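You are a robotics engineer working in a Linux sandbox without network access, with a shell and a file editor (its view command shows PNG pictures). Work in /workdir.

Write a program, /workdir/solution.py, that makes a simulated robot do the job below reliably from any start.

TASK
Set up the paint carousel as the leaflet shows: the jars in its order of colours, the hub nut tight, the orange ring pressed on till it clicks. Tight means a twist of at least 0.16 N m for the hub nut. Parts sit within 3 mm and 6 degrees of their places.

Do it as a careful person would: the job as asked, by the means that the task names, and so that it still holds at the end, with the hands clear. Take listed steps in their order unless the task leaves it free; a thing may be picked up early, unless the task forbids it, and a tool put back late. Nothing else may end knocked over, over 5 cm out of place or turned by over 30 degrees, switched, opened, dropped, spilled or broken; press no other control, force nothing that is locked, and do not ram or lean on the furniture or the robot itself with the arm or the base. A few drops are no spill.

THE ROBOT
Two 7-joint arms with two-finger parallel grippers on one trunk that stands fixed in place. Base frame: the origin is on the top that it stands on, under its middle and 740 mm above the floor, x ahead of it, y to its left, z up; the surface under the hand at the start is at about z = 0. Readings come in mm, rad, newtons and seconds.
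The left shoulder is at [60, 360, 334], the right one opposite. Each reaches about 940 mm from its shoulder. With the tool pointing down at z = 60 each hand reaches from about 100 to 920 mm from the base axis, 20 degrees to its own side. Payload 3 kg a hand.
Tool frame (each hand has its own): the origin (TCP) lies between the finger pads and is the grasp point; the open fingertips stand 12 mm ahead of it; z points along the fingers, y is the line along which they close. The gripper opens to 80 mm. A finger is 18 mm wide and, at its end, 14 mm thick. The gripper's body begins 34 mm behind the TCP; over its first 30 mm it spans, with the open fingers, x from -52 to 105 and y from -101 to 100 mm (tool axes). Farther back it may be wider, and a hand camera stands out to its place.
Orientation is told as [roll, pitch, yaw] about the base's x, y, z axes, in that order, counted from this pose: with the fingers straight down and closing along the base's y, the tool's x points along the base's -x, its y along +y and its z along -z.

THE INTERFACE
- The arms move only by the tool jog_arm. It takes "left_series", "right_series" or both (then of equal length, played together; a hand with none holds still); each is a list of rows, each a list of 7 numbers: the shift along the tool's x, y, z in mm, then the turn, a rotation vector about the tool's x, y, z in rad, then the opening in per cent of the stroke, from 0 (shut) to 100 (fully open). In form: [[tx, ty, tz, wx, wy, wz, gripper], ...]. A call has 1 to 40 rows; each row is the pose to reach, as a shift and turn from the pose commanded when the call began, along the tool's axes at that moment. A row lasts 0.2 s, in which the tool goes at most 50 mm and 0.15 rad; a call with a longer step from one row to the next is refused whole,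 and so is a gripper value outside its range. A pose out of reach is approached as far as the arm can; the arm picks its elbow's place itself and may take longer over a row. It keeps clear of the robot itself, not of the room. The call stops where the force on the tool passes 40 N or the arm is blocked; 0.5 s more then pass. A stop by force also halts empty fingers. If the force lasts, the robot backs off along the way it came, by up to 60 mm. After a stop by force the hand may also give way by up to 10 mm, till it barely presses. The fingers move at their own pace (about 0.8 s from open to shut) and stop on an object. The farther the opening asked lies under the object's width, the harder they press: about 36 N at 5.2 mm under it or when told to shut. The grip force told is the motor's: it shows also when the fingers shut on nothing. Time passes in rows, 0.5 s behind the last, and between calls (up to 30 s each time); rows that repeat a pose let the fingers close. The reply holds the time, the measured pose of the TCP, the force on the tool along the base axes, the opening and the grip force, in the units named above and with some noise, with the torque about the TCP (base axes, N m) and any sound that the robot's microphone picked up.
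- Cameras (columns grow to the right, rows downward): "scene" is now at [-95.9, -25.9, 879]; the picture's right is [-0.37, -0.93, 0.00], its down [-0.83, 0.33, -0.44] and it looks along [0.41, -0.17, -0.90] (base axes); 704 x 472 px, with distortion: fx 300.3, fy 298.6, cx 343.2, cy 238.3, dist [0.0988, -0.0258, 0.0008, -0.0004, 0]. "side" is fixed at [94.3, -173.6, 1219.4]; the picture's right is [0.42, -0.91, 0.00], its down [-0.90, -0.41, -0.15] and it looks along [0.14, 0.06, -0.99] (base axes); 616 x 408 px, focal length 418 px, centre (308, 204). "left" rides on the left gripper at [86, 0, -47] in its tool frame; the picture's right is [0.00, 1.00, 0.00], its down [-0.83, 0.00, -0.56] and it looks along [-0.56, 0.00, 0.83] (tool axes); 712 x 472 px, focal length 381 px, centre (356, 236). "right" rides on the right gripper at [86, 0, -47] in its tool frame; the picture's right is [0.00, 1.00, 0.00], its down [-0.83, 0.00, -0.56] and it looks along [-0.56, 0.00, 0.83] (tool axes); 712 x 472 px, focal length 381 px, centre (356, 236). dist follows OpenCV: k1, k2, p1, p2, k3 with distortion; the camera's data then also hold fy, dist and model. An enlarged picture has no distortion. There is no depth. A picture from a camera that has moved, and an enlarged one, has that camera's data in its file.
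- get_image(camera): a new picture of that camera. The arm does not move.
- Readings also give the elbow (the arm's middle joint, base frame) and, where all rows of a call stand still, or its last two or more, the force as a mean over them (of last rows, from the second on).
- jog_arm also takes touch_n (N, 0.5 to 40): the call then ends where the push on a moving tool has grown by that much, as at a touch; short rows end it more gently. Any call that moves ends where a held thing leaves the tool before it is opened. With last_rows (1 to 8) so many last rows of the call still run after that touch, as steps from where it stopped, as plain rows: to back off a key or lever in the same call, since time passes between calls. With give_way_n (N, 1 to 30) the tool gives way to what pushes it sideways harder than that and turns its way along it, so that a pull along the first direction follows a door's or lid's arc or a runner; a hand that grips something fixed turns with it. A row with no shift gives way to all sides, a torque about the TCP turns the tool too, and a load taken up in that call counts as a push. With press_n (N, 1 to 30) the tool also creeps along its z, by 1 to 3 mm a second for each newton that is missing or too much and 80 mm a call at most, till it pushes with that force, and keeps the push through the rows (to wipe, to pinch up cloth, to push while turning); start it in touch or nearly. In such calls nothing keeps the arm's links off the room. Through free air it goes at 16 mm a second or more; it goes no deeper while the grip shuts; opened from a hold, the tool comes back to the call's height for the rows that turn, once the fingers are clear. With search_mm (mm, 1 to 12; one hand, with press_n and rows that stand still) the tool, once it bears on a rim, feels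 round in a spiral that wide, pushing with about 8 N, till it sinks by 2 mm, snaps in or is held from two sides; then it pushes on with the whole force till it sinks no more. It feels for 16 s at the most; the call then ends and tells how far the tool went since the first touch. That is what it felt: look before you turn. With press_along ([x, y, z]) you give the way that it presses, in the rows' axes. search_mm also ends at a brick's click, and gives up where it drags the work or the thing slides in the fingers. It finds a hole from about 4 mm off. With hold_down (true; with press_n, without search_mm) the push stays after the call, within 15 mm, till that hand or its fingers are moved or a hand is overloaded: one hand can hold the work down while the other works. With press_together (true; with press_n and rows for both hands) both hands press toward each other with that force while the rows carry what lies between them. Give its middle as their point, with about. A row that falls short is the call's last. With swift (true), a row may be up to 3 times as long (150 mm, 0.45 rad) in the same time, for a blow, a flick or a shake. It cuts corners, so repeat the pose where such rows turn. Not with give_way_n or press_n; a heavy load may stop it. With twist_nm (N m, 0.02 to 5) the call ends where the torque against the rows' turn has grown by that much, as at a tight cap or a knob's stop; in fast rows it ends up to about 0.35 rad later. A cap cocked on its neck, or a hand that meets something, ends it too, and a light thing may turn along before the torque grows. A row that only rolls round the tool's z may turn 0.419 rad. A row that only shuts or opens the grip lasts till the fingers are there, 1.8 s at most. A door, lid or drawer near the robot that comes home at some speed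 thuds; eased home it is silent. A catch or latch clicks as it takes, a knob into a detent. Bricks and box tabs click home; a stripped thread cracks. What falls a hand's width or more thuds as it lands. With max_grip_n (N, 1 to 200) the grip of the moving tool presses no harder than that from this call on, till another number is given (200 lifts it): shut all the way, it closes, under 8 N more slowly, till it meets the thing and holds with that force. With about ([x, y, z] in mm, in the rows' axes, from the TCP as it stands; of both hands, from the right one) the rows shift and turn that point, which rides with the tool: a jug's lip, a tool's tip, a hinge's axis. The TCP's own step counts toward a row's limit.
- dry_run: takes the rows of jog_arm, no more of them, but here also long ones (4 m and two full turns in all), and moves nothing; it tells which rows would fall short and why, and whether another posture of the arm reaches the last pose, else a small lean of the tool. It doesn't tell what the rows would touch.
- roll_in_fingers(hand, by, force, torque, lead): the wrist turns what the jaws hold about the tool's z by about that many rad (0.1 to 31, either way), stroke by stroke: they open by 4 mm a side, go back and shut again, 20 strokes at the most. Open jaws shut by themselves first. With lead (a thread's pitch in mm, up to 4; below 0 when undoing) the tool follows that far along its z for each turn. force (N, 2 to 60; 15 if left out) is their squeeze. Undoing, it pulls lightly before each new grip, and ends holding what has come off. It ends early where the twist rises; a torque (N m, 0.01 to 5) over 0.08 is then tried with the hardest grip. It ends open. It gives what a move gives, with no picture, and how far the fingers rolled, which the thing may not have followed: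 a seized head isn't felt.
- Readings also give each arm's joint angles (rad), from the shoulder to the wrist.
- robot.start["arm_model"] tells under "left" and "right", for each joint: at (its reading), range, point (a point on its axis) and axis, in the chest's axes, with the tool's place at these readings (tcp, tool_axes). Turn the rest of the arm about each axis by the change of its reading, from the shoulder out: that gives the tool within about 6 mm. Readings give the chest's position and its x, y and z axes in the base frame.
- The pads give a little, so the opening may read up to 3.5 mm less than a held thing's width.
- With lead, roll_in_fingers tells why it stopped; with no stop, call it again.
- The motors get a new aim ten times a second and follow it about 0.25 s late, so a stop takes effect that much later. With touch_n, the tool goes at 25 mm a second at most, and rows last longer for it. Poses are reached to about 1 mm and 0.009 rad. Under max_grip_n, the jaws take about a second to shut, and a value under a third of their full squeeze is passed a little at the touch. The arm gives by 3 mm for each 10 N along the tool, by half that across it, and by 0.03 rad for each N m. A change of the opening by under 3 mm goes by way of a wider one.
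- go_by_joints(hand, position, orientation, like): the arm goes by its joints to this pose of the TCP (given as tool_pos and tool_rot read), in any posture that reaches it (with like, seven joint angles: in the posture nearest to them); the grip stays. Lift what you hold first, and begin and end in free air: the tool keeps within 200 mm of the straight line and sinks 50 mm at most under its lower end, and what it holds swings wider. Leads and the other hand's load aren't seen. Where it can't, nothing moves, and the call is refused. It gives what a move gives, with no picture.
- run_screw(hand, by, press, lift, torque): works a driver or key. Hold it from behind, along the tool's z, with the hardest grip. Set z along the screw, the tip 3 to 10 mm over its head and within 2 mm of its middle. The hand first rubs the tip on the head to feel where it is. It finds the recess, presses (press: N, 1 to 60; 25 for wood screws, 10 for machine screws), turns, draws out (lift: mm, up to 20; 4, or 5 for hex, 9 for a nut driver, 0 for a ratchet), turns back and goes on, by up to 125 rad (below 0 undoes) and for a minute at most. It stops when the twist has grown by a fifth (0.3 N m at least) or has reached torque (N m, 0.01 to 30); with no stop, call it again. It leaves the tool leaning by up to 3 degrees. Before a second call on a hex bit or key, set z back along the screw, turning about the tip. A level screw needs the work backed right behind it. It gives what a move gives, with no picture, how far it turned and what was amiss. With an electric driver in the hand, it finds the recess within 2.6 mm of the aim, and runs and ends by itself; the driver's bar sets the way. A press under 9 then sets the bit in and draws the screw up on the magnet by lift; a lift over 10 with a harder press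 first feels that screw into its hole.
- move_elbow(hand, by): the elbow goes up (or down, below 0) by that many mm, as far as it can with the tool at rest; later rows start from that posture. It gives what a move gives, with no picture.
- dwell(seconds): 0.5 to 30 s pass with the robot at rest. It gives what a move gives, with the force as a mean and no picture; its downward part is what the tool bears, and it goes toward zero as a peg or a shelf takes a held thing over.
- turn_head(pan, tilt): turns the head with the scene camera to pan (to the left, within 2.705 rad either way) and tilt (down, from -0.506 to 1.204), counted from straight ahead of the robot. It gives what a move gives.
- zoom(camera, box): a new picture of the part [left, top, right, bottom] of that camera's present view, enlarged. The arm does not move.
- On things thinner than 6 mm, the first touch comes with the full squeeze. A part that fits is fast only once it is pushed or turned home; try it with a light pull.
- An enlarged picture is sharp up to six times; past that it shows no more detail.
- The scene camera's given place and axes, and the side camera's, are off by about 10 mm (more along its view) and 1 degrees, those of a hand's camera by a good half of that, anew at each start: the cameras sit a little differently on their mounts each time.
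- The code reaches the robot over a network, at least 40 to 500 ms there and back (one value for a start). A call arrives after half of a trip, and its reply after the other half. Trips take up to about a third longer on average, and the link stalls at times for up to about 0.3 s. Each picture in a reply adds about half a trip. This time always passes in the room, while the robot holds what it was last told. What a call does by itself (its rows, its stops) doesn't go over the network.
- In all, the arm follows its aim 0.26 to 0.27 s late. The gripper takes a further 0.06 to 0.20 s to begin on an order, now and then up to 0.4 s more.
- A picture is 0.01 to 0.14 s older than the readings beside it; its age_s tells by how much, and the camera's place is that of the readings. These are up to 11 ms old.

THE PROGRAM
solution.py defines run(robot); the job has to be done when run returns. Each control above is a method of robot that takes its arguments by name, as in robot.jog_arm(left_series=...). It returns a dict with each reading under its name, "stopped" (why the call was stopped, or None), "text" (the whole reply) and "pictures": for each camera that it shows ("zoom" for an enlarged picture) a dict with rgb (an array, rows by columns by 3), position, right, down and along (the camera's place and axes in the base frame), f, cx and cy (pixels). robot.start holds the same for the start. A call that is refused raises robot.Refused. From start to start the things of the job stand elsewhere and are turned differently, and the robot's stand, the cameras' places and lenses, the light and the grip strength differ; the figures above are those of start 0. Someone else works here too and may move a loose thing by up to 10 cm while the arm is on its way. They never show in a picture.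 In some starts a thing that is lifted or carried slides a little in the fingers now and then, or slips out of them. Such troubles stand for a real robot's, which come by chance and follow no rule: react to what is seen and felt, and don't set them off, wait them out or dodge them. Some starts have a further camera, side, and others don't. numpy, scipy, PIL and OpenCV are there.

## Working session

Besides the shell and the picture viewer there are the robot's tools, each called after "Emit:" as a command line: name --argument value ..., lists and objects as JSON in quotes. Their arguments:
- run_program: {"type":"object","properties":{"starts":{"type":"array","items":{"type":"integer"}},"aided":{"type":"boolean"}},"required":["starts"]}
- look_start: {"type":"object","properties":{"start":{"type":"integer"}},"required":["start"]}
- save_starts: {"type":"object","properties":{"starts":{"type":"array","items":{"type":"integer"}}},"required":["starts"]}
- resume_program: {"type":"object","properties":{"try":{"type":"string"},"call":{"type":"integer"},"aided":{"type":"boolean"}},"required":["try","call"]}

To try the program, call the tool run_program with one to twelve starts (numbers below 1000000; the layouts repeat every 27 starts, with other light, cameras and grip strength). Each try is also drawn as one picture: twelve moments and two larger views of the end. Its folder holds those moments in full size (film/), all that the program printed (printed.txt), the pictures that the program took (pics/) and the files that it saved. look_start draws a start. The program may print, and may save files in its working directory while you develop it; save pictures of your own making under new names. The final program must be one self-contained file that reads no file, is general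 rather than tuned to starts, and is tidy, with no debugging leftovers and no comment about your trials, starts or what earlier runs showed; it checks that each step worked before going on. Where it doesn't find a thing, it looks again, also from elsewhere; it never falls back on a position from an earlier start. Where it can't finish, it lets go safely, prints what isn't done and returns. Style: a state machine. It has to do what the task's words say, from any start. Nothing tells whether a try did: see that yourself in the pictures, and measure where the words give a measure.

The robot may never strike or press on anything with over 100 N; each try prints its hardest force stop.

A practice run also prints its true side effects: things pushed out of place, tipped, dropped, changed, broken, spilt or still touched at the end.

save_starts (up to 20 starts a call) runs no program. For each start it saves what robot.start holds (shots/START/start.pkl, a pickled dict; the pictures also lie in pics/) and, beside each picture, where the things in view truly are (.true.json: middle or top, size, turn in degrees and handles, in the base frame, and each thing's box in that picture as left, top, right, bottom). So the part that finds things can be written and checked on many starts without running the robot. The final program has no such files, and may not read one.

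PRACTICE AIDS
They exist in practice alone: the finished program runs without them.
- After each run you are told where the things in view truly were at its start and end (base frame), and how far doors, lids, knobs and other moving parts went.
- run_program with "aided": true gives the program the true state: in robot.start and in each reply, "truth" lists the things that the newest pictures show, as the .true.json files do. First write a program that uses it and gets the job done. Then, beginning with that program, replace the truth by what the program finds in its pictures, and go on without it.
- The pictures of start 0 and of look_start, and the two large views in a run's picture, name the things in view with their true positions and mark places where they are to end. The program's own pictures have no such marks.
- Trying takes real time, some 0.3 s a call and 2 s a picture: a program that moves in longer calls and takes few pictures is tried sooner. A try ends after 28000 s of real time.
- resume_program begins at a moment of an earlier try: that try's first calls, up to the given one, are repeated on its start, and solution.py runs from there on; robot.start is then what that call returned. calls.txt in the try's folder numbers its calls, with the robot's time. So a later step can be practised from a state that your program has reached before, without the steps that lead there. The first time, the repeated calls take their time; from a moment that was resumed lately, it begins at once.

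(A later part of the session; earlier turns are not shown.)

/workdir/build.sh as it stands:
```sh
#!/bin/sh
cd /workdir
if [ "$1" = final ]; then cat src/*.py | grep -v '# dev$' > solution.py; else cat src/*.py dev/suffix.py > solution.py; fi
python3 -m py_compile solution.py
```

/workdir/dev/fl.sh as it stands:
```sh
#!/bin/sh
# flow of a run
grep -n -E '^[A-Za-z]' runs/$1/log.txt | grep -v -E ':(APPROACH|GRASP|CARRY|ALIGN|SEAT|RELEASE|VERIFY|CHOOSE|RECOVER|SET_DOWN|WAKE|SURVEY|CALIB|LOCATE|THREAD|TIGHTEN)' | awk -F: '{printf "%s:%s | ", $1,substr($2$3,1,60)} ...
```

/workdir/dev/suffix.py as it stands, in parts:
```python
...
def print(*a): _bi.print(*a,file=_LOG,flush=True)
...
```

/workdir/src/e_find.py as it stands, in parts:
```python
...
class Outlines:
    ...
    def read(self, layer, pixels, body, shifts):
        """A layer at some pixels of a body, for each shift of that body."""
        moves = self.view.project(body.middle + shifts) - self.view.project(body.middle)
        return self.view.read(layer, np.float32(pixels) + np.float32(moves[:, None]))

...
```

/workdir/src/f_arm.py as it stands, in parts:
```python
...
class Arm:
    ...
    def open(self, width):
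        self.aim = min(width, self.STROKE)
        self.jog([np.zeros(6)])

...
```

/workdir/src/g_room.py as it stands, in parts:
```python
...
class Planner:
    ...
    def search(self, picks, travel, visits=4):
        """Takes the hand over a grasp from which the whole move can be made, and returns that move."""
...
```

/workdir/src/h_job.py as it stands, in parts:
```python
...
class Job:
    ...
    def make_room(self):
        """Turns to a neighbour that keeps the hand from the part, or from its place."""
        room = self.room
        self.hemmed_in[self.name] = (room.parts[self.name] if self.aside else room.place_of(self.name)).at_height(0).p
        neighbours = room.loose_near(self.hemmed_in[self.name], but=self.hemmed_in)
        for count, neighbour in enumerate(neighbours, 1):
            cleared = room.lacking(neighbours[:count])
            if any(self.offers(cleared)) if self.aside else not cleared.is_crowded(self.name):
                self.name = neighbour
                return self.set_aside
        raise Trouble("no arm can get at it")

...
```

```bash
cd /workdir && cat dev/drop.py; for s in 033_start9{1,3,4} 036_start11{0,1,3,6}; do tail -1 runs/$s/log.txt; done
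```

```text
# ---- experiment: drop parts on the way
import os as _os
_S=int(_os.getcwd().split('start')[-1]); _RNG=np.random.default_rng(_S); _DROPPED=Counter()
_carry=Job.carry
def carry(self):
    n=self.name
    if self.aside or _DROPPED[n]>=_PLAN.get(n,0): return _carry(self)
    _DROPPED[n]+=1; arm=self.arm; top,hover,_=self.move.ladder
    arm.go([hover],step=20.0)
    P=subdivided([arm.pose,top]+self.move.route,30.0)
    near=[k for k,p in enumerate(P) if BASE.distance(self.room.base.local(p.at_height(3).p))<(113 if n=='turntable' else 10) or norm((p.p-self.room.base.p)[:2])<135]
    k=max(int(_RNG.choice(near))-2,0); print('DROP',n,k,len(P),P[k].p,P[min(k+2,len(P)-1)].p-self.room.base.p)
    if k>30: arm.go(P[:k-20],step=31.); P=P[k-20:]; k=20
    Q=(P+P[-1:]*6)[:k+6]; rows=arm.rows_through(Q)
    arm.note(arm.robot.jog_arm(**{arm.side+'_series':[[*map(float,r),0 if j<k else min(100,(self.grip.width+16)/.8)] for j,r in enumerate(Q and rows)]}))
    arm.jog([np.zeros(6)]*2)
    raise Trouble('dropped on purpose')
Job.carry=carry
_PLAN={'bearing':1,'turntable':1,'nut':1,'sponge':1,'cup':1,'scrubber':1,'ring':1}|{JARS[k]:1 for k in _RNG.choice(12,4,replace=False)}
END calls 731 dry 181 real 964
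END calls 786 dry 190 real 1091
END calls 832 dry 239 real 1031
END calls 810 dry 220 real 968
END calls 775 dry 190 real 906
END calls 783 dry 200 real 924
END calls 970 dry 508 real 956
```

```bash
cd /workdir && python3 - <<'E'
import glob,re
for f in sorted(glob.glob('runs/03[0236]_*/log.txt')+glob.glob('runs/02[79]_*/log.txt')):
    L=open(f).read().split('\n'); 
    if any(l.startswith('DROP') for l in L): continue
    name=''
    for i,l in enumerate(L):
        if l.startswith(('CARRY','GRASP')): name=l.split()[1]
        if ('thud' in l or 'left the tool' in l) and ' jog ' in l:
            ex=[x for x in L[i:i+70] if 'examine' in x or x.startswith('PLAN')]
            k=next((j for j,x in enumerate(ex) if x.startswith('PLAN')),len(ex))
            print(f[5:17],name,re.search(r'\[[^\]]*\]',l.split('}')[-1])[0],'=>',ex[k-1].split('->')[1][:48] if k else '-')
E
```

```text
Traceback (most recent call last):
  File "<stdin>", line 11, in <module>
IndexError: list index out of range
```

```bash
cd /workdir && python3 - <<'E'
import glob,re
for f in sorted(glob.glob('runs/03[0236]_*/log.txt')+glob.glob('runs/02[79]_*/log.txt')):
    L=open(f).read().split('\n'); 
    if any(l.startswith('DROP') for l in L): continue
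    name=''
    for i,l in enumerate(L):
        if l.startswith(('CARRY','GRASP')): name=l.split()[1]
        if ('thud' in l or 'left the tool' in l) and ' jog ' in l:
            ex=[x for x in L[i:i+70] if 'examine' in x and '->' in x or x.startswith('PLAN')]
            k=next((j for j,x in enumerate(ex) if x.startswith('PLAN')),len(ex))
            print(f[5:17],name,re.search(r'\[[^\]]*\]',l.split('}')[-1])[0],'=>',ex[k-1].split('->')[1][:48] if k else '-')
E
```

```text
030_start8/l grey [308.9, 12.3, 184.4] => -
030_start8/l grey [412.5, 157.2, 183.8] => -
030_start8/l grey [293.8, -20.1, 186.2] => -
030_start8/l grey [301.2, 87.8, 95.7] => -
032_start81/ bearing [94.1, -160.7, 80.2] =>  [  97.7 -166.5    6. ] [0. 0. 1.] q 0.58 n 337 
032_start81/ bearing [96.8, -166.9, 77.5] =>  [  90.9 -166.6    6. ] [0. 0. 1.] q 0.57 n 337 
032_start81/ black [202.5, 152.3, 96.2] =>  [197.8 137.2  21. ] [0. 0. 1.] q 0.77 n 384 [0.
032_start93/ bearing [405.0, -37.3, 186.5] =>  [ 492.4 -102.9    6. ] [0. 0. 1.] q 0.69 n 338 
036_start113 sponge [572.1, 83.4, 85.7] =>  [572.6  83.9  13. ] [0. 0. 1.] q 0.75 n 288 [0.
036_start116 nut [252.1, -233.3, 186.1] =>  [  56.9 -232.5    9. ] [ 0. -0. -1.] q 0.77 n 4
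036_start116 nut [253.3, -233.0, 185.8] =>  [  56.9 -232.5    9. ] [ 0. -0. -1.] q 0.77 n 4
036_start116 nut [436.5, 362.0, 187.4] =>  [373.9 188.5   9. ] [ 0.  0. -1.] q 0.73 n 386 
036_start116 nut [400.7, -511.2, 184.6] =>  [ 459.8 -418.6    9. ] [ 0. -0. -1.] q 0.85 n 4
```

```bash
cd /workdir && python3 - <<'E'
s=open('dev/drop.py').read()
s=s.replace("    k=max(int(_RNG.choice(near))-2,0)","    if _RNG.random()<.6: near=range(2,len(P))\n    k=max(int(_RNG.choice(near))-2,0)")
s=s.replace("'turntable':1,","'turntable':int(_S%3==0),")
open('dev/drop.py','w').write(s)
E
./build.sh && cp solution.py dev/keep_036b.py && cat dev/drop.py >> solution.py
```

```text
(no output)
```

Emit:
run_program --starts '[135,139,142,146]' --aided true

```text
start 135: the program ran to its end; ended at 1577 s after 574 calls; force stops 0; side effects: none; picture: runs/037_start135/film.png
truly, at the start (base frame, mm): thrust bearing middle [94.0, -160.0, 6.0], turned 36.0 degrees; turntable middle [321.0, -549.0, 16.0], turned 112.0 degrees; red paint jar middle [86.0, 46.0, 21.0], turned 6.0 degrees; orange paint jar middle [241.0, 78.0, 21.0], turned -119.0 degrees; yellow paint jar middle [392.0, 331.0, 21.0], turned 142.0 degrees; green paint jar middle [301.0, 149.0, 21.0], turned 138.0 degrees; teal paint jar middle [438.0, 85.0, 21.0], turned 11.0 degrees; blue paint jar middle [361.0, 38.0, 21.0], turned -153.0 degrees; purple paint jar middle [325.0, -32.0, 21.0], turned -44.0 degrees; pink paint jar middle [482.0, -85.0, 21.0], turned -102.0 degrees; brown paint jar middle [170.0, 20.0, 21.0], turned 125.0 degrees; black paint jar middle [202.0, 152.0, 21.0], turned 160.0 degrees; grey paint jar middle [387.0, 245.0, 21.0], turned 169.0 degrees; white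 paint jar middle [216.0, -163.0, 21.0], turned 16.0 degrees; rinse cup middle [512.0, 5.0, 28.0], turned -110.0 degrees; brush scrubber middle [419.0, -37.0, 24.0], turned 84.0 degrees
truly, at the end (base frame, mm): thrust bearing middle [320.0, -160.0, 51.0], turned 52.0 degrees; turntable middle [320.0, -160.0, 73.0], turned -90.0 degrees; red paint jar middle [399.0, 159.0, 21.0], turned 66.0 degrees; orange paint jar middle [241.0, 78.0, 21.0], turned -119.0 degrees; yellow paint jar middle [392.0, 331.0, 21.0], turned 142.0 degrees; green paint jar middle [301.0, 149.0, 21.0], turned 138.0 degrees; teal paint jar middle [438.0, 85.0, 21.0], turned 11.0 degrees; blue paint jar middle [361.0, 38.0, 21.0], turned -153.0 degrees; purple paint jar middle [280.0, 20.0, 21.0], turned 46.0 degrees; pink paint jar middle [482.0, -85.0, 21.0], turned -102.0 degrees; brown paint jar middle [500.0, 340.0, 21.0], turned -175.0 degrees; black paint jar middle [202.0, 152.0, 21.0], turned 160.0 degrees; grey paint jar middle [387.0, 245.0, 21.0], turned 169.0 degrees; white paint jar middle [439.0, 400.0, 21.0], turned 130.0 degrees; rinse cup middle [512.0, 5.0, 28.0], turned -110.0 degrees; brush scrubber middle [419.0, -37.0, 24.0], turned 84.0 degrees
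left: ['nut', 'red', 'orange', 'yellow', 'green', 'teal', 'blue', 'purple', 'pink', 'brown', 'black', 'grey', 'white', 'sponge', 'cup', 'scrubber', 'ring'] {'bearing': 1, 'turntable': 1, 'nut': 15}

start 139: the program ran to its end; ended at 2200 s after 965 calls; force stops 0; side effects: none; picture: runs/037_start139/film.png
truly, at the start (base frame, mm): thrust bearing middle [168.0, -116.0, 6.0], turned 1.0 degrees; turntable middle [381.0, -368.0, 16.0], turned -81.0 degrees; red paint jar middle [517.0, 146.0, 21.0], turned 47.0 degrees; orange paint jar middle [228.0, 114.0, 21.0], turned -108.0 degrees; yellow paint jar middle [65.0, 222.0, 21.0], turned -100.0 degrees; green paint jar middle [481.0, 411.0, 21.0], turned 31.0 degrees; teal paint jar middle [543.0, 577.0, 21.0], turned -158.0 degrees; blue paint jar middle [345.0, 465.0, 21.0], turned -17.0 degrees; purple paint jar middle [300.0, 281.0, 21.0], turned 169.0 degrees; pink paint jar middle [407.0, 409.0, 21.0], turned 170.0 degrees; brown paint jar middle [394.0, 232.0, 21.0], turned -27.0 degrees; black paint jar middle [338.0, 344.0, 21.0], turned 19.0 degrees; grey paint jar middle [568.0, 425.0, 21.0], turned 96.0 degrees; white paint jar middle [644.0, 186.0, 21.0], turned -169.0 degrees; rinse cup middle [492.0, -28.0, 28.0], turned -27.0 degrees; blotting block middle [503.0, 267.0, 13.0], turned 68.0 degrees
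truly, at the end (base frame, mm): thrust bearing middle [370.0, 89.0, 51.0], turned 70.0 degrees; turntable middle [370.0, 90.0, 73.0], turned -89.0 degrees; red paint jar middle [282.0, 90.0, 83.0], turned 4.0 degrees; orange paint jar middle [294.0, 46.0, 83.0], turned -63.0 degrees; yellow paint jar middle [327.0, 14.0, 83.0], turned -86.0 degrees; green paint jar middle [371.0, 3.0, 83.0], turned 35.0 degrees; teal paint jar middle [415.0, 15.0, 83.0], turned 17.0 degrees; blue paint jar middle [447.0, 48.0, 83.0], turned -123.0 degrees; purple paint jar middle [457.0, 91.0, 83.0], turned 29.0 degrees; pink paint jar middle [446.0, 134.0, 83.0], turned 170.0 degrees; brown paint jar middle [413.0, 160.0, 86.0], turned 8.0 degrees; black paint jar middle [338.0, 344.0, 21.0], turned 19.0 degrees; grey paint jar middle [568.0, 425.0, 21.0], turned 96.0 degrees; white paint jar middle [644.0, 186.0, 21.0], turned -169.0 degrees; rinse cup middle [492.0, -28.0, 28.0], turned -27.0 degrees; brush scrubber middle [419.0, 321.0, 24.0], turned 180.0 degrees
left: ['brown', 'black', 'grey', 'white', 'sponge', 'cup', 'scrubber', 'ring'] {'bearing': 1, 'nut': 1, 'green': 1, 'teal': 1, 'purple': 1, 'brown': 15}

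start 142: the program ran to its end; ended at 2228 s after 1137 calls; force stops 0; side effects: none; picture: runs/037_start142/film.png
truly, at the start (base frame, mm): thrust bearing middle [512.0, -139.0, 6.0], turned 138.0 degrees; turntable middle [297.0, -441.0, 16.0], turned -157.0 degrees; red paint jar middle [551.0, 371.0, 21.0], turned 1.0 degrees; orange paint jar middle [408.0, 16.0, 21.0], turned -98.0 degrees; yellow paint jar middle [118.0, 221.0, 21.0], turned -95.0 degrees; green paint jar middle [529.0, 27.0, 21.0], turned 24.0 degrees; teal paint jar middle [244.0, 333.0, 21.0], turned 111.0 degrees; blue paint jar middle [194.0, 120.0, 21.0], turned 9.0 degrees; purple paint jar middle [109.0, -140.0, 21.0], turned 13.0 degrees; pink paint jar middle [407.0, 210.0, 21.0], turned 33.0 degrees; brown paint jar middle [589.0, 79.0, 21.0], turned 10.0 degrees; black paint jar middle [518.0, 255.0, 21.0], turned 169.0 degrees; grey paint jar middle [334.0, 140.0, 21.0], turned 69.0 degrees; white paint jar middle [509.0, -317.0, 21.0], turned -16.0 degrees; rinse cup middle [478.0, 101.0, 28.0], turned 11.0 degrees; brush scrubber middle [576.0, 205.0, 24.0], turned 0.0 degrees
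truly, at the end (base frame, mm): thrust bearing middle [371.0, -110.0, 51.0], turned 177.0 degrees; turntable middle [370.0, -111.0, 73.0], turned -92.0 degrees; red paint jar middle [282.0, -108.0, 83.0], turned -36.0 degrees; orange paint jar middle [292.0, -151.0, 83.0], turned -118.0 degrees; yellow paint jar middle [324.0, -185.0, 83.0], turned -96.0 degrees; green paint jar middle [367.0, -198.0, 83.0], turned 6.0 degrees; teal paint jar middle [411.0, -188.0, 83.0], turned -11.0 degrees; blue paint jar middle [444.0, -157.0, 83.0], turned -87.0 degrees; purple paint jar middle [458.0, -114.0, 83.0], turned -79.0 degrees; pink paint jar middle [448.0, -69.0, 83.0], turned 16.0 degrees; brown paint jar middle [417.0, -36.0, 83.0], turned -7.0 degrees; black paint jar middle [374.0, -23.0, 83.0], turned -120.0 degrees; grey paint jar middle [330.0, -33.0, 83.0], turned 37.0 degrees; white paint jar middle [296.0, -64.0, 83.0], turned -3.0 degrees; rinse cup middle [478.0, 101.0, 28.0], turned 11.0 degrees; brush scrubber middle [576.0, 205.0, 24.0], turned 0.0 degrees
left: ['sponge', 'cup', 'scrubber', 'ring'] {'bearing': 1, 'nut': 2, 'yellow': 1, 'red': 1, 'orange': 1, 'blue': 1, 'black': 1, 'sponge': 14}

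start 146: the program ran to its end; ended at 1457 s after 554 calls; force stops 0; side effects: none; picture: runs/037_start146/film.png
truly, at the start (base frame, mm): thrust bearing middle [199.0, -20.0, 6.0], turned 51.0 degrees; turntable middle [341.0, -262.0, 16.0], turned 140.0 degrees; red paint jar middle [284.0, 318.0, 21.0], turned 10.0 degrees; orange paint jar middle [595.0, 356.0, 21.0], turned 145.0 degrees; yellow paint jar middle [207.0, 134.0, 21.0], turned -86.0 degrees; green paint jar middle [460.0, 384.0, 21.0], turned -62.0 degrees; teal paint jar middle [94.0, 490.0, 21.0], turned 156.0 degrees; blue paint jar middle [489.0, 240.0, 21.0], turned 1.0 degrees; purple paint jar middle [417.0, 662.0, 21.0], turned -78.0 degrees; pink paint jar middle [529.0, 309.0, 21.0], turned 74.0 degrees; brown paint jar middle [389.0, 355.0, 21.0], turned -65.0 degrees; grey paint jar middle [195.0, 259.0, 21.0], turned -123.0 degrees; white paint jar middle [578.0, 661.0, 21.0], turned 49.0 degrees; rinse cup middle [477.0, 9.0, 28.0], turned -61.0 degrees; brush scrubber middle [343.0, 534.0, 24.0], turned -80.0 degrees; blotting block middle [280.0, 449.0, 13.0], turned 8.0 degrees
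truly, at the end (base frame, mm): thrust bearing middle [370.0, 189.0, 51.0], turned 89.0 degrees; turntable middle [370.0, 190.0, 73.0], turned -90.0 degrees; red paint jar middle [220.0, -59.0, 21.0], turned 10.0 degrees; orange paint jar middle [595.0, 356.0, 21.0], turned 145.0 degrees; yellow paint jar middle [207.0, 134.0, 21.0], turned -86.0 degrees; green paint jar middle [460.0, 384.0, 21.0], turned -62.0 degrees; teal paint jar middle [420.0, 560.0, 21.0], turned 96.0 degrees; blue paint jar middle [541.0, 460.0, 21.0], turned 106.0 degrees; purple paint jar middle [417.0, 662.0, 21.0], turned -78.0 degrees; pink paint jar middle [529.0, 309.0, 21.0], turned 74.0 degrees; brown paint jar middle [389.0, 355.0, 21.0], turned -65.0 degrees; grey paint jar middle [300.0, -80.0, 21.0], turned -123.0 degrees; white paint jar middle [578.0, 661.0, 21.0], turned 49.0 degrees; rinse cup middle [477.0, 9.0, 28.0], turned -61.0 degrees; brush scrubber middle [343.0, 534.0, 24.0], turned -80.0 degrees; blotting block middle [280.0, 449.0, 13.0], turned 8.0 degrees
left: ['nut', 'red', 'orange', 'yellow', 'green', 'teal', 'blue', 'purple', 'pink', 'brown', 'black', 'grey', 'white', 'sponge', 'cup', 'scrubber', 'ring'] {'bearing': 1, 'nut': 14}
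```

```bash
cd /workdir; ./build.sh; for s in 135 139 142 146; do echo == $s; dev/fl.sh 037_start$s 1500 | sed 's/MAKE_ROOM/MR/g; s/no arm can get at it/NOARM/g; s/dropped on purpose//g; s/SEARCH/S/g'; done
```

```text
== 135
34:P bearing | 50:DROP bearing 11 14 [ 319.78 -160.14  185.  ] [  0.   0. 130. | 53:bearing  | 56:S bearing | 82:P bearing | 115:P red | 148:P purple | 180:P brown | 212:P white | 244:P sponge | 278:P turntable | 295:DROP turntable 17 30 [ 379.39 -321.64  185.  ] [  54.07 -127 | 298:turntable  | 301:S turntable | 310:P turntable | 343:P nut | 359:DROP nut 9 13 [ 358.47 -194.13  185.  ] [  0.  -0. 185.] | 362:nut  | 365:S nut | 404:P nut | 405:P nut | 406:MR nut | 408:nut NOARM | 411:S nut | 433:P nut | 434:P nut | 435:MR nut | 437:nut NOARM | 440:S nut | 463:P nut | 464:P nut | 465:MR nut | 467:nut NOARM | 470:S nut | 492:P nut | 493:P nut | 494:MR nut | 496:nut NOARM | 499:S nut | 522:P nut | 523:P nut | 524:MR nut | 526:nut NOARM | 529:S nut | 552:P nut | 553:P nut | 554:MR nut | 556:nut NOARM | 559:S nut | 581:P nut | 582:P nut | 583:MR nut | 585:nut NOARM | 588:S nut | 611:P nut | 612:P nut | 613:MR nut | 615:nut NOARM | 618:S nut | 640:P nut | 641:P nut | 642:MR nut | 644:nut NOARM | 647:S nut | 670:P nut | 671:P nut | 672:MR nut | 674:nut NOARM | 677:S nut | 699:P nut | 700:P nut | 701:MR nut | 703:nut NOARM | 706:S

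== 139
35:P bearing | 50:DROP bearing 7 17 [250.04 -55.71 185.  ] [ -79.5  -115.71  1 | 53:bearing  | 56:S bearing | 78:P bearing | 111:P orange | 147:P yellow | 203:P scrubber | 237:P turntable | 271:P nut | 287:DROP nut 1 38 [237.84 234.27 133.3 ] [-132.33  144.7   185.  | 290:nut  | 293:S nut | 317:P nut | 398:P red | 433:P orange | 468:P yellow | 504:P green | 520:DROP green 13 20 [440.8  107.47 185.  ] [ 42.42 -24.66 185.  | 523:green  | 526:S green | 557:P green | 591:P teal | 609:DROP teal 20 25 [465.92  83.52 185.  ] [ 62.12 -52.15 185.   | 612:teal  | 615:S teal | 650:P teal | 684:P blue | 721:P purple | 740:DROP purple 21 30 [422.2  145.67 185.  ] [ 62.    40.43 185. | 743:purple  | 746:S purple | 775:P purple | 809:P pink | 844:P brown | 860:DROP brown 8 11 [410.63 175.93 185.  ] [ 42.86  76.76 158.   | 863:brown  | 866:S brown | 895:P brown | 896:P brown | 897:MR brown | 899:brown NOARM | 902:S brown | 928:P brown | 929:P brown | 930:MR brown | 932:brown NOARM | 935:S brown | 974:P brown | 975:P brown | 976:MR brown | 978:brown NOARM | 981:S brown | 1008:P brown | 1009:P brown | 1010:MR brown | 1012:brown NOARM | 1015:S brown | 1042:P brown | 1043:P brown | 1044:MR brown | 1046:brown NOARM | 1049:S brow

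== 142
34:P bearing | 49:DROP bearing 8 11 [ 370.12 -109.97  185.  ] [  0.   0. 130.] | 52:bearing  | 55:S bearing | 78:P bearing | 114:P nut | 128:nut the fingers did not close on it | 131:S nut | 155:P orange | 187:P yellow | 213:yellow the right arm fell short of its aim | 215:PUT_BACK yellow | 228:P purple | 264:P sponge | 296:P turntable | 333:P nut | 352:DROP nut 3 11 [ 191.47 -101.87  185.  ] [-119.09    5.4   18 | 355:nut  | 358:S nut | 402:P nut | 486:P red | 502:DROP red 5 25 [541.67 290.83 185.  ] [164.97 347.04 185.  ] | 505:red  | 508:S red | 528:P red | 562:P orange | 578:DROP orange 2 11 [260.65  38.2  185.  ] [-100.23   93.6   18 | 581:orange  | 584:S orange | 604:P orange | 638:P yellow | 677:P green | 712:P teal | 749:P blue | 765:DROP blue 7 19 [306.96  49.02 185.  ] [-29.14 121.08 185.  ] | 768:blue  | 771:S blue | 791:P blue | 828:P purple | 863:P pink | 898:P brown | 933:P black | 949:DROP black 11 16 [420.23  42.22 185.  ] [ 17.65 109.49 185.  | 952:black  | 955:S black | 975:P black | 1009:P grey | 1045:P white | 1083:P sponge | 1099:DROP sponge 19 32 [500.88 -96.81 185.  ] [116.04 -36.44 185. | 1102:sponge  | 1105:S sponge | 1123:P sponge | 1124:P sponge | 1125:MR sponge | 1127:sponge NOARM | 1130:S sponge | 1149:P sponge | 1150:P sponge | 1151:MR sponge | 1153:

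== 146
35:P bearing | 50:DROP bearing 8 16 [307.13  71.75 185.  ] [-37.86 -70.57 185. | 53:bearing  | 56:S bearing | 85:P bearing | 118:P nut | 150:P red | 185:P teal | 219:P blue | 251:P grey | 288:P turntable | 325:P nut | 341:DROP nut 17 23 [342.01 151.12 185.  ] [-14.11 -19.13 185.  ] | 344:nut  | 347:S nut | 389:P nut | 390:P nut | 391:MR nut | 393:nut NOARM | 396:S nut | 419:P nut | 420:P nut | 421:MR nut | 423:nut NOARM | 426:S nut | 449:P nut | 450:P nut | 451:MR nut | 453:nut NOARM | 456:S nut | 480:P nut | 481:P nut | 482:MR nut | 484:nut NOARM | 487:S nut | 510:P nut | 511:P nut | 512:MR nut | 514:nut NOARM | 517:S nut | 542:P nut | 543:P nut | 544:MR nut | 546:nut NOARM | 549:S nut | 572:P nut | 573:P nut | 574:MR nut | 576:nut NOARM | 579:S nut | 602:P nut | 603:P nut | 604:MR nut | 606:nut NOARM | 609:S nut | 632:P nut | 633:P nut | 634:MR nut | 636:nut NOARM | 639:S nut | 662:P nut | 663:P nut | 664:MR nut | 666:nut NOARM | 669:S nut | 692:P nut | 693:P nut | 694:MR nut | 696:nut NOARM | 699:S nut | 723:P nut | 724:P nut | 725:MR nut | 727:nut NOARM | 730:S nut | 753:P nut | 754:P nut | 755:MR nut 
```

```bash
cd /workdir && wc -l src/*.py && ls && cat build.sh && ls runs 2>/dev/null | tail -20
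```

```text
    16 src/a_head.py
   253 src/b_geom.py
    85 src/c_kit.py
   202 src/d_vision.py
   450 src/e_find.py
   199 src/f_arm.py
   356 src/g_room.py
   604 src/h_job.py
  2165 total
__pycache__
build.sh
dev
log.txt
pics
runs
shots
solution.py
src
start0
v
#!/bin/sh
cd /workdir
if [ "$1" = final ]; then cat src/*.py | grep -v '# dev$' > solution.py; else cat src/*.py dev/suffix.py > solution.py; fi
python3 -m py_compile solution.py
032_start81
032_start91
032_start92
032_start93
033_start89
033_start91
033_start93
033_start94
034_start87
034_start90
035_start87
035_start90
036_start110
036_start111
036_start113
036_start116
037_start135
037_start139
037_start142
037_start146
```

```bash
cd /workdir && cat src/a_head.py src/b_geom.py src/c_kit.py
```

```text
"""Sets up the paint carousel as its leaflet shows.

Lengths are in mm, angles in rad, forces in N; poses are in the robot's base frame
unless said otherwise. The job is the state machine `Job` at the end of the file.
"""
import contextlib
import copy
import itertools
import re
from collections import Counter, namedtuple

import cv2
import numpy as np
from scipy.optimize import least_squares, linear_sum_assignment
from scipy.spatial.transform import Rotation


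# ---------------------------------------------------------------- geometry

UP = np.array([0.0, 0.0, 1.0])
LEVEL = np.eye(3)
FINGERS_DOWN = np.diag([-1.0, 1.0, -1.0])


def wrap(angle, middle=0.0):
    return (angle - middle + np.pi) % (2 * np.pi) - np.pi + middle


def norm(v):
    return np.linalg.norm(v, axis=-1)


def unit(v):
    return v / np.maximum(norm(v), 1e-9)[..., None]


def heading(angle):
    """The level unit vector at that angle from the x axis."""
    return np.stack([np.cos(angle), np.sin(angle), np.zeros_like(angle)], -1)


def bearing_of(v):
    return np.arctan2(v[..., 1], v[..., 0])


def turned(rotvec):
    return Rotation.from_rotvec(rotvec).as_matrix()


def rotvec_of(axes):
    return Rotation.from_matrix(axes).as_rotvec()


def spun(yaw):
    return turned(yaw * UP)


def tool_axes(roll, pitch, yaw):
    return Rotation.from_euler("xyz", [roll, pitch, yaw]).as_matrix() @ FINGERS_DOWN


def tool_angles(axes):
    return Rotation.from_matrix(axes @ FINGERS_DOWN).as_euler("xyz")


class Pose:
    """A place p and axes R (as columns); a * b is b taken in the frame of a."""

    def __init__(self, p, R=LEVEL):
        self.p, self.R = np.array(p, float), R

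    def __mul__(self, other):
        return Pose(self.world(other.p), self.R @ other.R)

    def world(self, points):
        return np.asarray(points, float) @ self.R.T + self.p

    def local(self, points):
        return (np.asarray(points, float) - self.p) @ self.R

    def inverse(self):
        return Pose(-self.p @ self.R, self.R.T)

    def shifted(self, by):
        return Pose(self.p + by, self.R)

    def at_height(self, z):
        return Pose([self.p[0], self.p[1], z], self.R)

    @property
    def yaw(self):
        return bearing_of(self.R[:, 0])

    @property
    def lean(self):
        """The angle between its z axis and straight up."""
        return np.arccos(np.clip(self.R[2, 2], -1, 1))


def circle(radius, z, centre=(0, 0), count=48):
    """Points and tangents of a level circle."""
    a = np.arange(count) * 2 * np.pi / count
    return radius * heading(a) + [centre[0], centre[1], z], heading(a + np.pi / 2)


def segment(a, b, count):
    """Points and tangents of a straight edge, without its ends."""
    a, b = np.asarray(a, float), np.asarray(b, float)
    along = np.linspace(0.1, 0.9, count)[:, None]
    return a + along * (b - a), np.tile(unit(b - a), (count, 1))


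def joined(curves):
    return tuple(np.concatenate(column) for column in zip(*curves))


class Cylinder:
    """An upright round solid, less the cylinders `hollows`; its radius may grow to `top_radius`, its
    two ends be rounded by `fillets`. With `face` the edge between an end and the wall shows too."""

    def __init__(self, radius, z0, z1, centre=(0, 0), top_radius=None, fillets=(0, 0), face=False, hollows=()):
        self.radii, self.fillets, self.face, self.hollows = (radius, top_radius or radius), fillets, face, hollows
        self.centre = np.array([centre[0], centre[1], (z0 + z1) / 2])
        self.half = np.array([max(self.radii), max(self.radii), (z1 - z0) / 2])

    def distance(self, points):
        d = points - self.centre
        across = np.hypot(d[..., 0], d[..., 1]) - self.half[0]
        along = np.abs(d[..., 2]) - self.half[2]
        outside = np.hypot(np.maximum(across, 0), np.maximum(along, 0))
        return outside + np.minimum(np.maximum(across, along), 0)

    def crossing(self, points, eye, margin):
        """The stretch of each line from a point (0) to the eye (1) that lies inside."""
        p, d = points - self.centre, eye - points + 1e-7
        a = d[:, 0] ** 2 + d[:, 1] ** 2
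        b = (p[:, 0] * d[:, 0] + p[:, 1] * d[:, 1]) / a
        c = (p[:, 0] ** 2 + p[:, 1] ** 2 - (min(self.radii) + margin) ** 2) / a
        root = np.sqrt(np.maximum(b * b - c, 0))
        caps = (np.array([[-1], [1]]) * (self.half[2] + margin) - p[:, 2]) / d[:, 2]
        return np.maximum(np.maximum(-b - root, caps.min(0)), 0), np.minimum(np.minimum(-b + root, caps.max(0)), 1)

    def hides(self, points, eye):
        enter, leave = self.crossing(points, eye, -0.5 - 0.4 * max(self.fillets))
        hidden = enter < leave
        for hollow in self.hollows:
            into, out = hollow.crossing(points, eye, 0.5)
            hidden &= (enter < into) | (leave > out)
        return hidden

    def rims(self):
        levels = zip(self.radii, self.centre[2] + self.half[2] * np.array([-1, 1]))
        return [circle(radius, z, self.centre, int(10 + radius)) for radius, z in levels]

    def contour(self, eye):
        """Points and tangents of the outline that is seen from `eye`."""
        e, half, curves = eye - self.centre, self.half[2], []
        for radius, fillet, side in zip(self.radii, self.fillets, (-1, 1)):
            points, tangents = circle(radius - fillet, side * (half - fillet), count=int(24 + radius))
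            outward = unit(points * [1, 1, 0]) + side * UP
            normals = unit(np.cross(tangents, e - points))
            normals *= np.sign((normals * outward).sum(1))[:, None]
            wall_seen = ((e - points)[:, :2] * points[:, :2]).sum(1) > 0
            rim = wall_seen != (side * e[2] > half)
            curves.append(((points + fillet * normals)[rim], tangents[rim]))
            if self.face and side * e[2] > half:
                curves.append(((points + 0.7 * fillet * outward)[~rim] * [0.99, 0.99, 1], tangents[~rim]))
        if norm(e[:2]) > 1.5 * self.half[0]:
            spread = np.arccos(self.half[0] / norm(e[:2]))
            for side in heading(bearing_of(e) + np.array([-spread, spread])):
                ends = self.radii[0] * side - half * UP, self.radii[1] * side + half * UP
                curves.append(segment(*ends, int(2 + half / 2)))
        points, tangents = joined(curves)
        return joined([(points + self.centre, tangents)] + [rim for hollow in self.hollows for rim in hollow.rims()])

    def skin(self):
        return joined(self.rims())[0][::2]


class Box:
    """A solid box from corner `low` to corner `high`, its top edges rounded by `fillet`.
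    With `face` all edges of its top show."""

    def __init__(self, low, high, fillet=0.0, face=False):
        self.centre = (np.array(low, float) + high) / 2
        self.half = np.abs(np.array(high, float) - low) / 2
        self.fillet, self.face = fillet, face

    def distance(self, points):
        d = np.abs(points - self.centre) - self.half
        return norm(np.maximum(d, 0)) + np.minimum(d.max(-1), 0)

    def hides(self, points, eye):
        half = self.half - 0.5 - 0.4 * self.fillet
        walls = (np.array([-half, half])[:, None] - (points - self.centre)) / (eye - points + 1e-7)
        return np.maximum(walls.min(0).max(1), 0) < np.minimum(walls.max(0).min(1), 1)

    def contour(self, eye):
        """Points and tangents of the outline that is seen from `eye`."""
        e, curves = eye - self.centre, [(np.zeros((0, 3)), np.zeros((0, 3)))]
        for (i, j), si, sj in itertools.product(((0, 1), (0, 2), (1, 2)), (-1, 1), (-1, 1)):
            seen = si * e[i] > self.half[i], sj * e[j] > self.half[j]
            outline = seen[0] != seen[1]
            if not (outline or self.face and j == 2 and all(seen)):
                continue
            k, outward = 3 - i - j, si * LEVEL[i] + sj * LEVEL[j]
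            middle, arm = outward * self.half, LEVEL[k] * self.half[k]
            points, tangents = segment(middle - arm, middle + arm, int(2 + 2.5 * self.half[k] ** 0.5))
            if not outline:
                points -= 0.3 * self.fillet * outward
            elif outward[2] >= 0:
                normals = unit(np.cross(tangents, e - points))
                points += self.fillet * (normals * np.sign(normals @ outward)[:, None] - outward)
            curves.append((points, tangents))
        points, tangents = joined(curves)
        return points + self.centre, tangents

    def skin(self, step=14.0):
        lines = [np.linspace(-h, h, min(int(2 * h / step) + 2, 18)) for h in self.half]
        grid = np.stack(np.meshgrid(*lines), -1).reshape(-1, 3)
        return grid[(np.abs(grid) > self.half - 1e-6).any(1)] + self.centre


class Shape:
    """Solids, and the marks (holes, dots, rims) on their upper faces."""

    def __init__(self, solids, marks=(), bulk=None):
        self.solids, self.marks, self.bulk = solids, list(marks), bulk or solids
        self.skin = np.concatenate([solid.skin() for solid in self.bulk])
        self.height = self.skin[:, 2].max()
        self.radius = norm(self.skin[:, :2]).max()

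    def distance(self, points):
        return np.min([solid.distance(points) for solid in self.bulk], 0)

    def hides(self, points, eye):
        return np.any([solid.hides(points, eye) for solid in self.solids], 0)

    def edges(self, eye):
        marks = [mark for mark in self.marks if eye[2] > mark[0][0, 2] + 10]
        points, tangents = joined([solid.contour(eye) for solid in self.solids] + marks)
        seen = ~self.hides(points, eye)
        return points[seen], tangents[seen]


def resting(shape, spot, axes):
    """The pose with these axes in which a shape touches the table, its middle over that spot."""
    return Pose(spot - shape.height / 2 * axes[:, 2], axes).at_height(-(shape.skin @ axes[2]).min())


class Body:
    """A shape at a pose."""

    def __init__(self, shape, pose):
        self.shape, self.pose = shape, pose

    def distance(self, points):
        return self.shape.distance(self.pose.local(points))

    def hides(self, points, eye):
        return self.shape.hides(self.pose.local(points), self.pose.local(eye))

    def skin(self):
        return self.pose.world(self.shape.skin)

    @property
    def middle(self):
        return self.pose.world(self.shape.height / 2 * UP)


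# ---------------------------------------------------------------- the kit
# The base's frame: origin under the shaft, x away from its front, y to its left.
# The turntable's frame: x toward the red dot.

JARS = ("red", "orange", "yellow", "green", "teal", "blue", "purple", "pink",
        "brown", "black", "grey", "white")  # anticlockwise from the red dot
STEPS = ("bearing", "turntable", "nut") + JARS + ("sponge", "cup", "scrubber", "ring")

SOCKETS = 88.0 * heading(np.arange(12) * np.pi / 6) + 5 * UP
DOTS = 54.6 * heading(np.arange(4) * np.pi / 2) + 5 * UP
DOT_COLOURS = JARS[::3]
CUP_HOLDER, SPONGE_HOLDER = np.array([-35.0, -175.0, 5.0]), np.array([40.0, -175.0, 5.0])

HOLDERS = [Cylinder(30.5, 5.6, 21, CUP_HOLDER), Box((17, -205, 5.6), (63, -145, 13.6))]
BASE = Shape([Box((-74.2, -214, 0), (74.2, 74, 5.6)), Box((-54.8, -54.8, 5.6), (54.8, 54.8, 44.8), 3.2),
              *HOLDERS, Cylinder(12.2, 44.8, 49.6), Cylinder(4, 49.6, 100)])
FLOORS = (0.0, 5.6, 44.8, 62.0)  # the heights of the table, the plate, the block and the mounted turntable
TURNTABLE = Shape(
    [Cylinder(113, 0, 5), Cylinder(20, 5, 32)],
    [circle(r, 16, socket, 12) for socket in SOCKETS for r in (17.6, 21.1)]
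    + [circle(8.2, 5, dot, 12) for dot in DOTS],
    bulk=[Cylinder(113, 0, 16), Cylinder(20, 0, 32)])
JAR = Shape([Cylinder(17, 0, 30, fillets=(2, 0), face=True), Cylinder(18, 30, 42, fillets=(0, 1.5), face=True)],
            bulk=[Cylinder(17, 0, 42, top_radius=18)])
SHAPES = dict(
    dict.fromkeys(JARS, JAR),
    turntable=TURNTABLE,
    bearing=Shape([Cylinder(24, 0, 12, face=True, hollows=[Cylinder(13, 0, 12)])]),
    nut=Shape([Cylinder(10, 0, 5.5, face=True, hollows=[Cylinder(5, 0, 4)]),
               Cylinder(16, 5.5, 18, face=True, hollows=[Cylinder(5, 7, 18)])]),
    sponge=Shape([Box((-25, -18, 0), (25, 18, 26), 2.0, face=True)]),
    cup=Shape([Cylinder(24.8, 0, 56, top_radius=26.7, fillets=(2, 0),
                        hollows=[Cylinder(22.6, 4, 56, top_radius=23.7)])],
              bulk=[Cylinder(25.5, 0, 56, top_radius=26.7)]),
    scrubber=Shape([Cylinder(19.6, 0, 6), Cylinder(6, 6, 48, fillets=(0, 1.2), face=True)],
                   bulk=[Cylinder(19.6, 0, 12), Cylinder(6, 0, 48)]),
    ring=Shape([Cylinder(30, 0, 14, face=True, hollows=[Cylinder(27, 0, 10), Cylinder(16, 10, 14)])]))
TWO_FACED = ("bearing", "sponge")  # the same either way up
UPRIGHT, FALLEN, HEAD_DOWN = 0.12, 1.0, 2.2  # a part's lean under the first, over the others

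# Where the parts end, in the base's frame.
PLACES = dict(bearing=Pose(45 * UP), turntable=Pose(57 * UP, spun(np.pi)), nut=Pose(89 * UP),
              sponge=Pose(SPONGE_HOLDER, spun(np.pi / 2)), cup=Pose(CUP_HOLDER),
              scrubber=Pose(CUP_HOLDER + 4 * UP), ring=Pose(CUP_HOLDER + 46 * UP))

# How a part is held: the tool's height over its foot, its width there, the squeeze, the opening on the
# way to it, the opening that lets it go, the part's axis along which it closes and how far a tilted tool stays back.
Grip = namedtuple("Grip", "height width force wide loose axis shy", defaults=[1, 0])
GRIPS = dict(bearing=Grip(17, 47.5, 25, 72, 62), turntable=Grip(22, 39.8, 200, 64, 54),
             nut=Grip(18, 31, 25, 56, 46), jar=Grip(34, 34.6, 20, 60, 48),
             sponge=Grip(25, 35.6, 10, 60, 48), cup=Grip(46, 52.4, 18, 76, 66),
             scrubber=Grip(46, 11.2, 30, 36, 26), ring=Grip(14.5, 59, 30, 80, 74))
SPONGE_LENGTHWISE = Grip(25, 49.6, 10, 74, 62, axis=0)

# The hand cannot follow these parts all the way down; it lets them go that much over their places.
DROPS = dict(bearing=6.0, scrubber=19.0)
LIKENESS = dict(turntable=1, sponge=2)  # in how many turns a part fits its place; round ones in any
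FASTENERS = ("nut", "ring")
THREAD_PITCH = 1.5
TIGHT = 0.3  # N m; well over the 0.16 that is asked, as the reading is noisy

# The two cards stand on their lower edge (y along it) and lean back.
CARDS = ((418, 305, 0.56), (243, 243, 0.51))  # width, height, lean
BEHIND_CARDS = Shape([Box((165, -1000, 0), (300, 1000, 600))])  # where a wall may stand

# The tones of the upper faces (see `View`).
NEUTRAL = np.float32([-0.11, 0.24])
TONES = dict(
    red=(-1.08, 1.0, 0.17), orange=(-0.4, 0.54, -0.54), yellow=(0.12, 0.04, -0.82), green=(-0.31, -0.72, -0.32),
    teal=(-0.26, -0.96, 0.29), blue=(-0.7, -0.51, 0.85), purple=(-0.77, 0.23, 0.87), pink=(-0.25, 0.38, 0.43),
    brown=(-0.76, 0.22, -0.07), black=(-1.03, -0.11, 0.25), grey=(-0.23, -0.12, 0.25), white=(0.29, -0.11, 0.22),
    bearing=(0.0, -0.11, 0.22), nut=(-0.6, 0.17, -0.89), sponge=(0.1, 0.0, -0.53), cup=(-0.9, -0.85, 0.32),
    scrubber=(-1.15, 0.24, 1.0), ring=(-0.36, 0.48, -0.55))
METAL = ("bearing", "nut")


def tone_gap(tones, name, shade=0.2):
    """How unlike a part these tones are; up to about 3 is alike. A gleam may wash a colour out."""
    light, chroma = TONES[name][0], np.float32(TONES[name][1:]) - NEUTRAL
    strength, hue = norm(chroma), unit(chroma + np.float32(1e-6))
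    off = tones[..., 1:] - NEUTRAL - chroma
    return np.sqrt(((tones[..., 0] - light) / (0.5 if name in METAL else shade)) ** 2
                   + (off @ hue / (0.05 + 0.2 * strength)) ** 2
                   + (off @ (hue[::-1] * np.float32([1, -1])) / (0.05 + 0.07 * strength)) ** 2)
```

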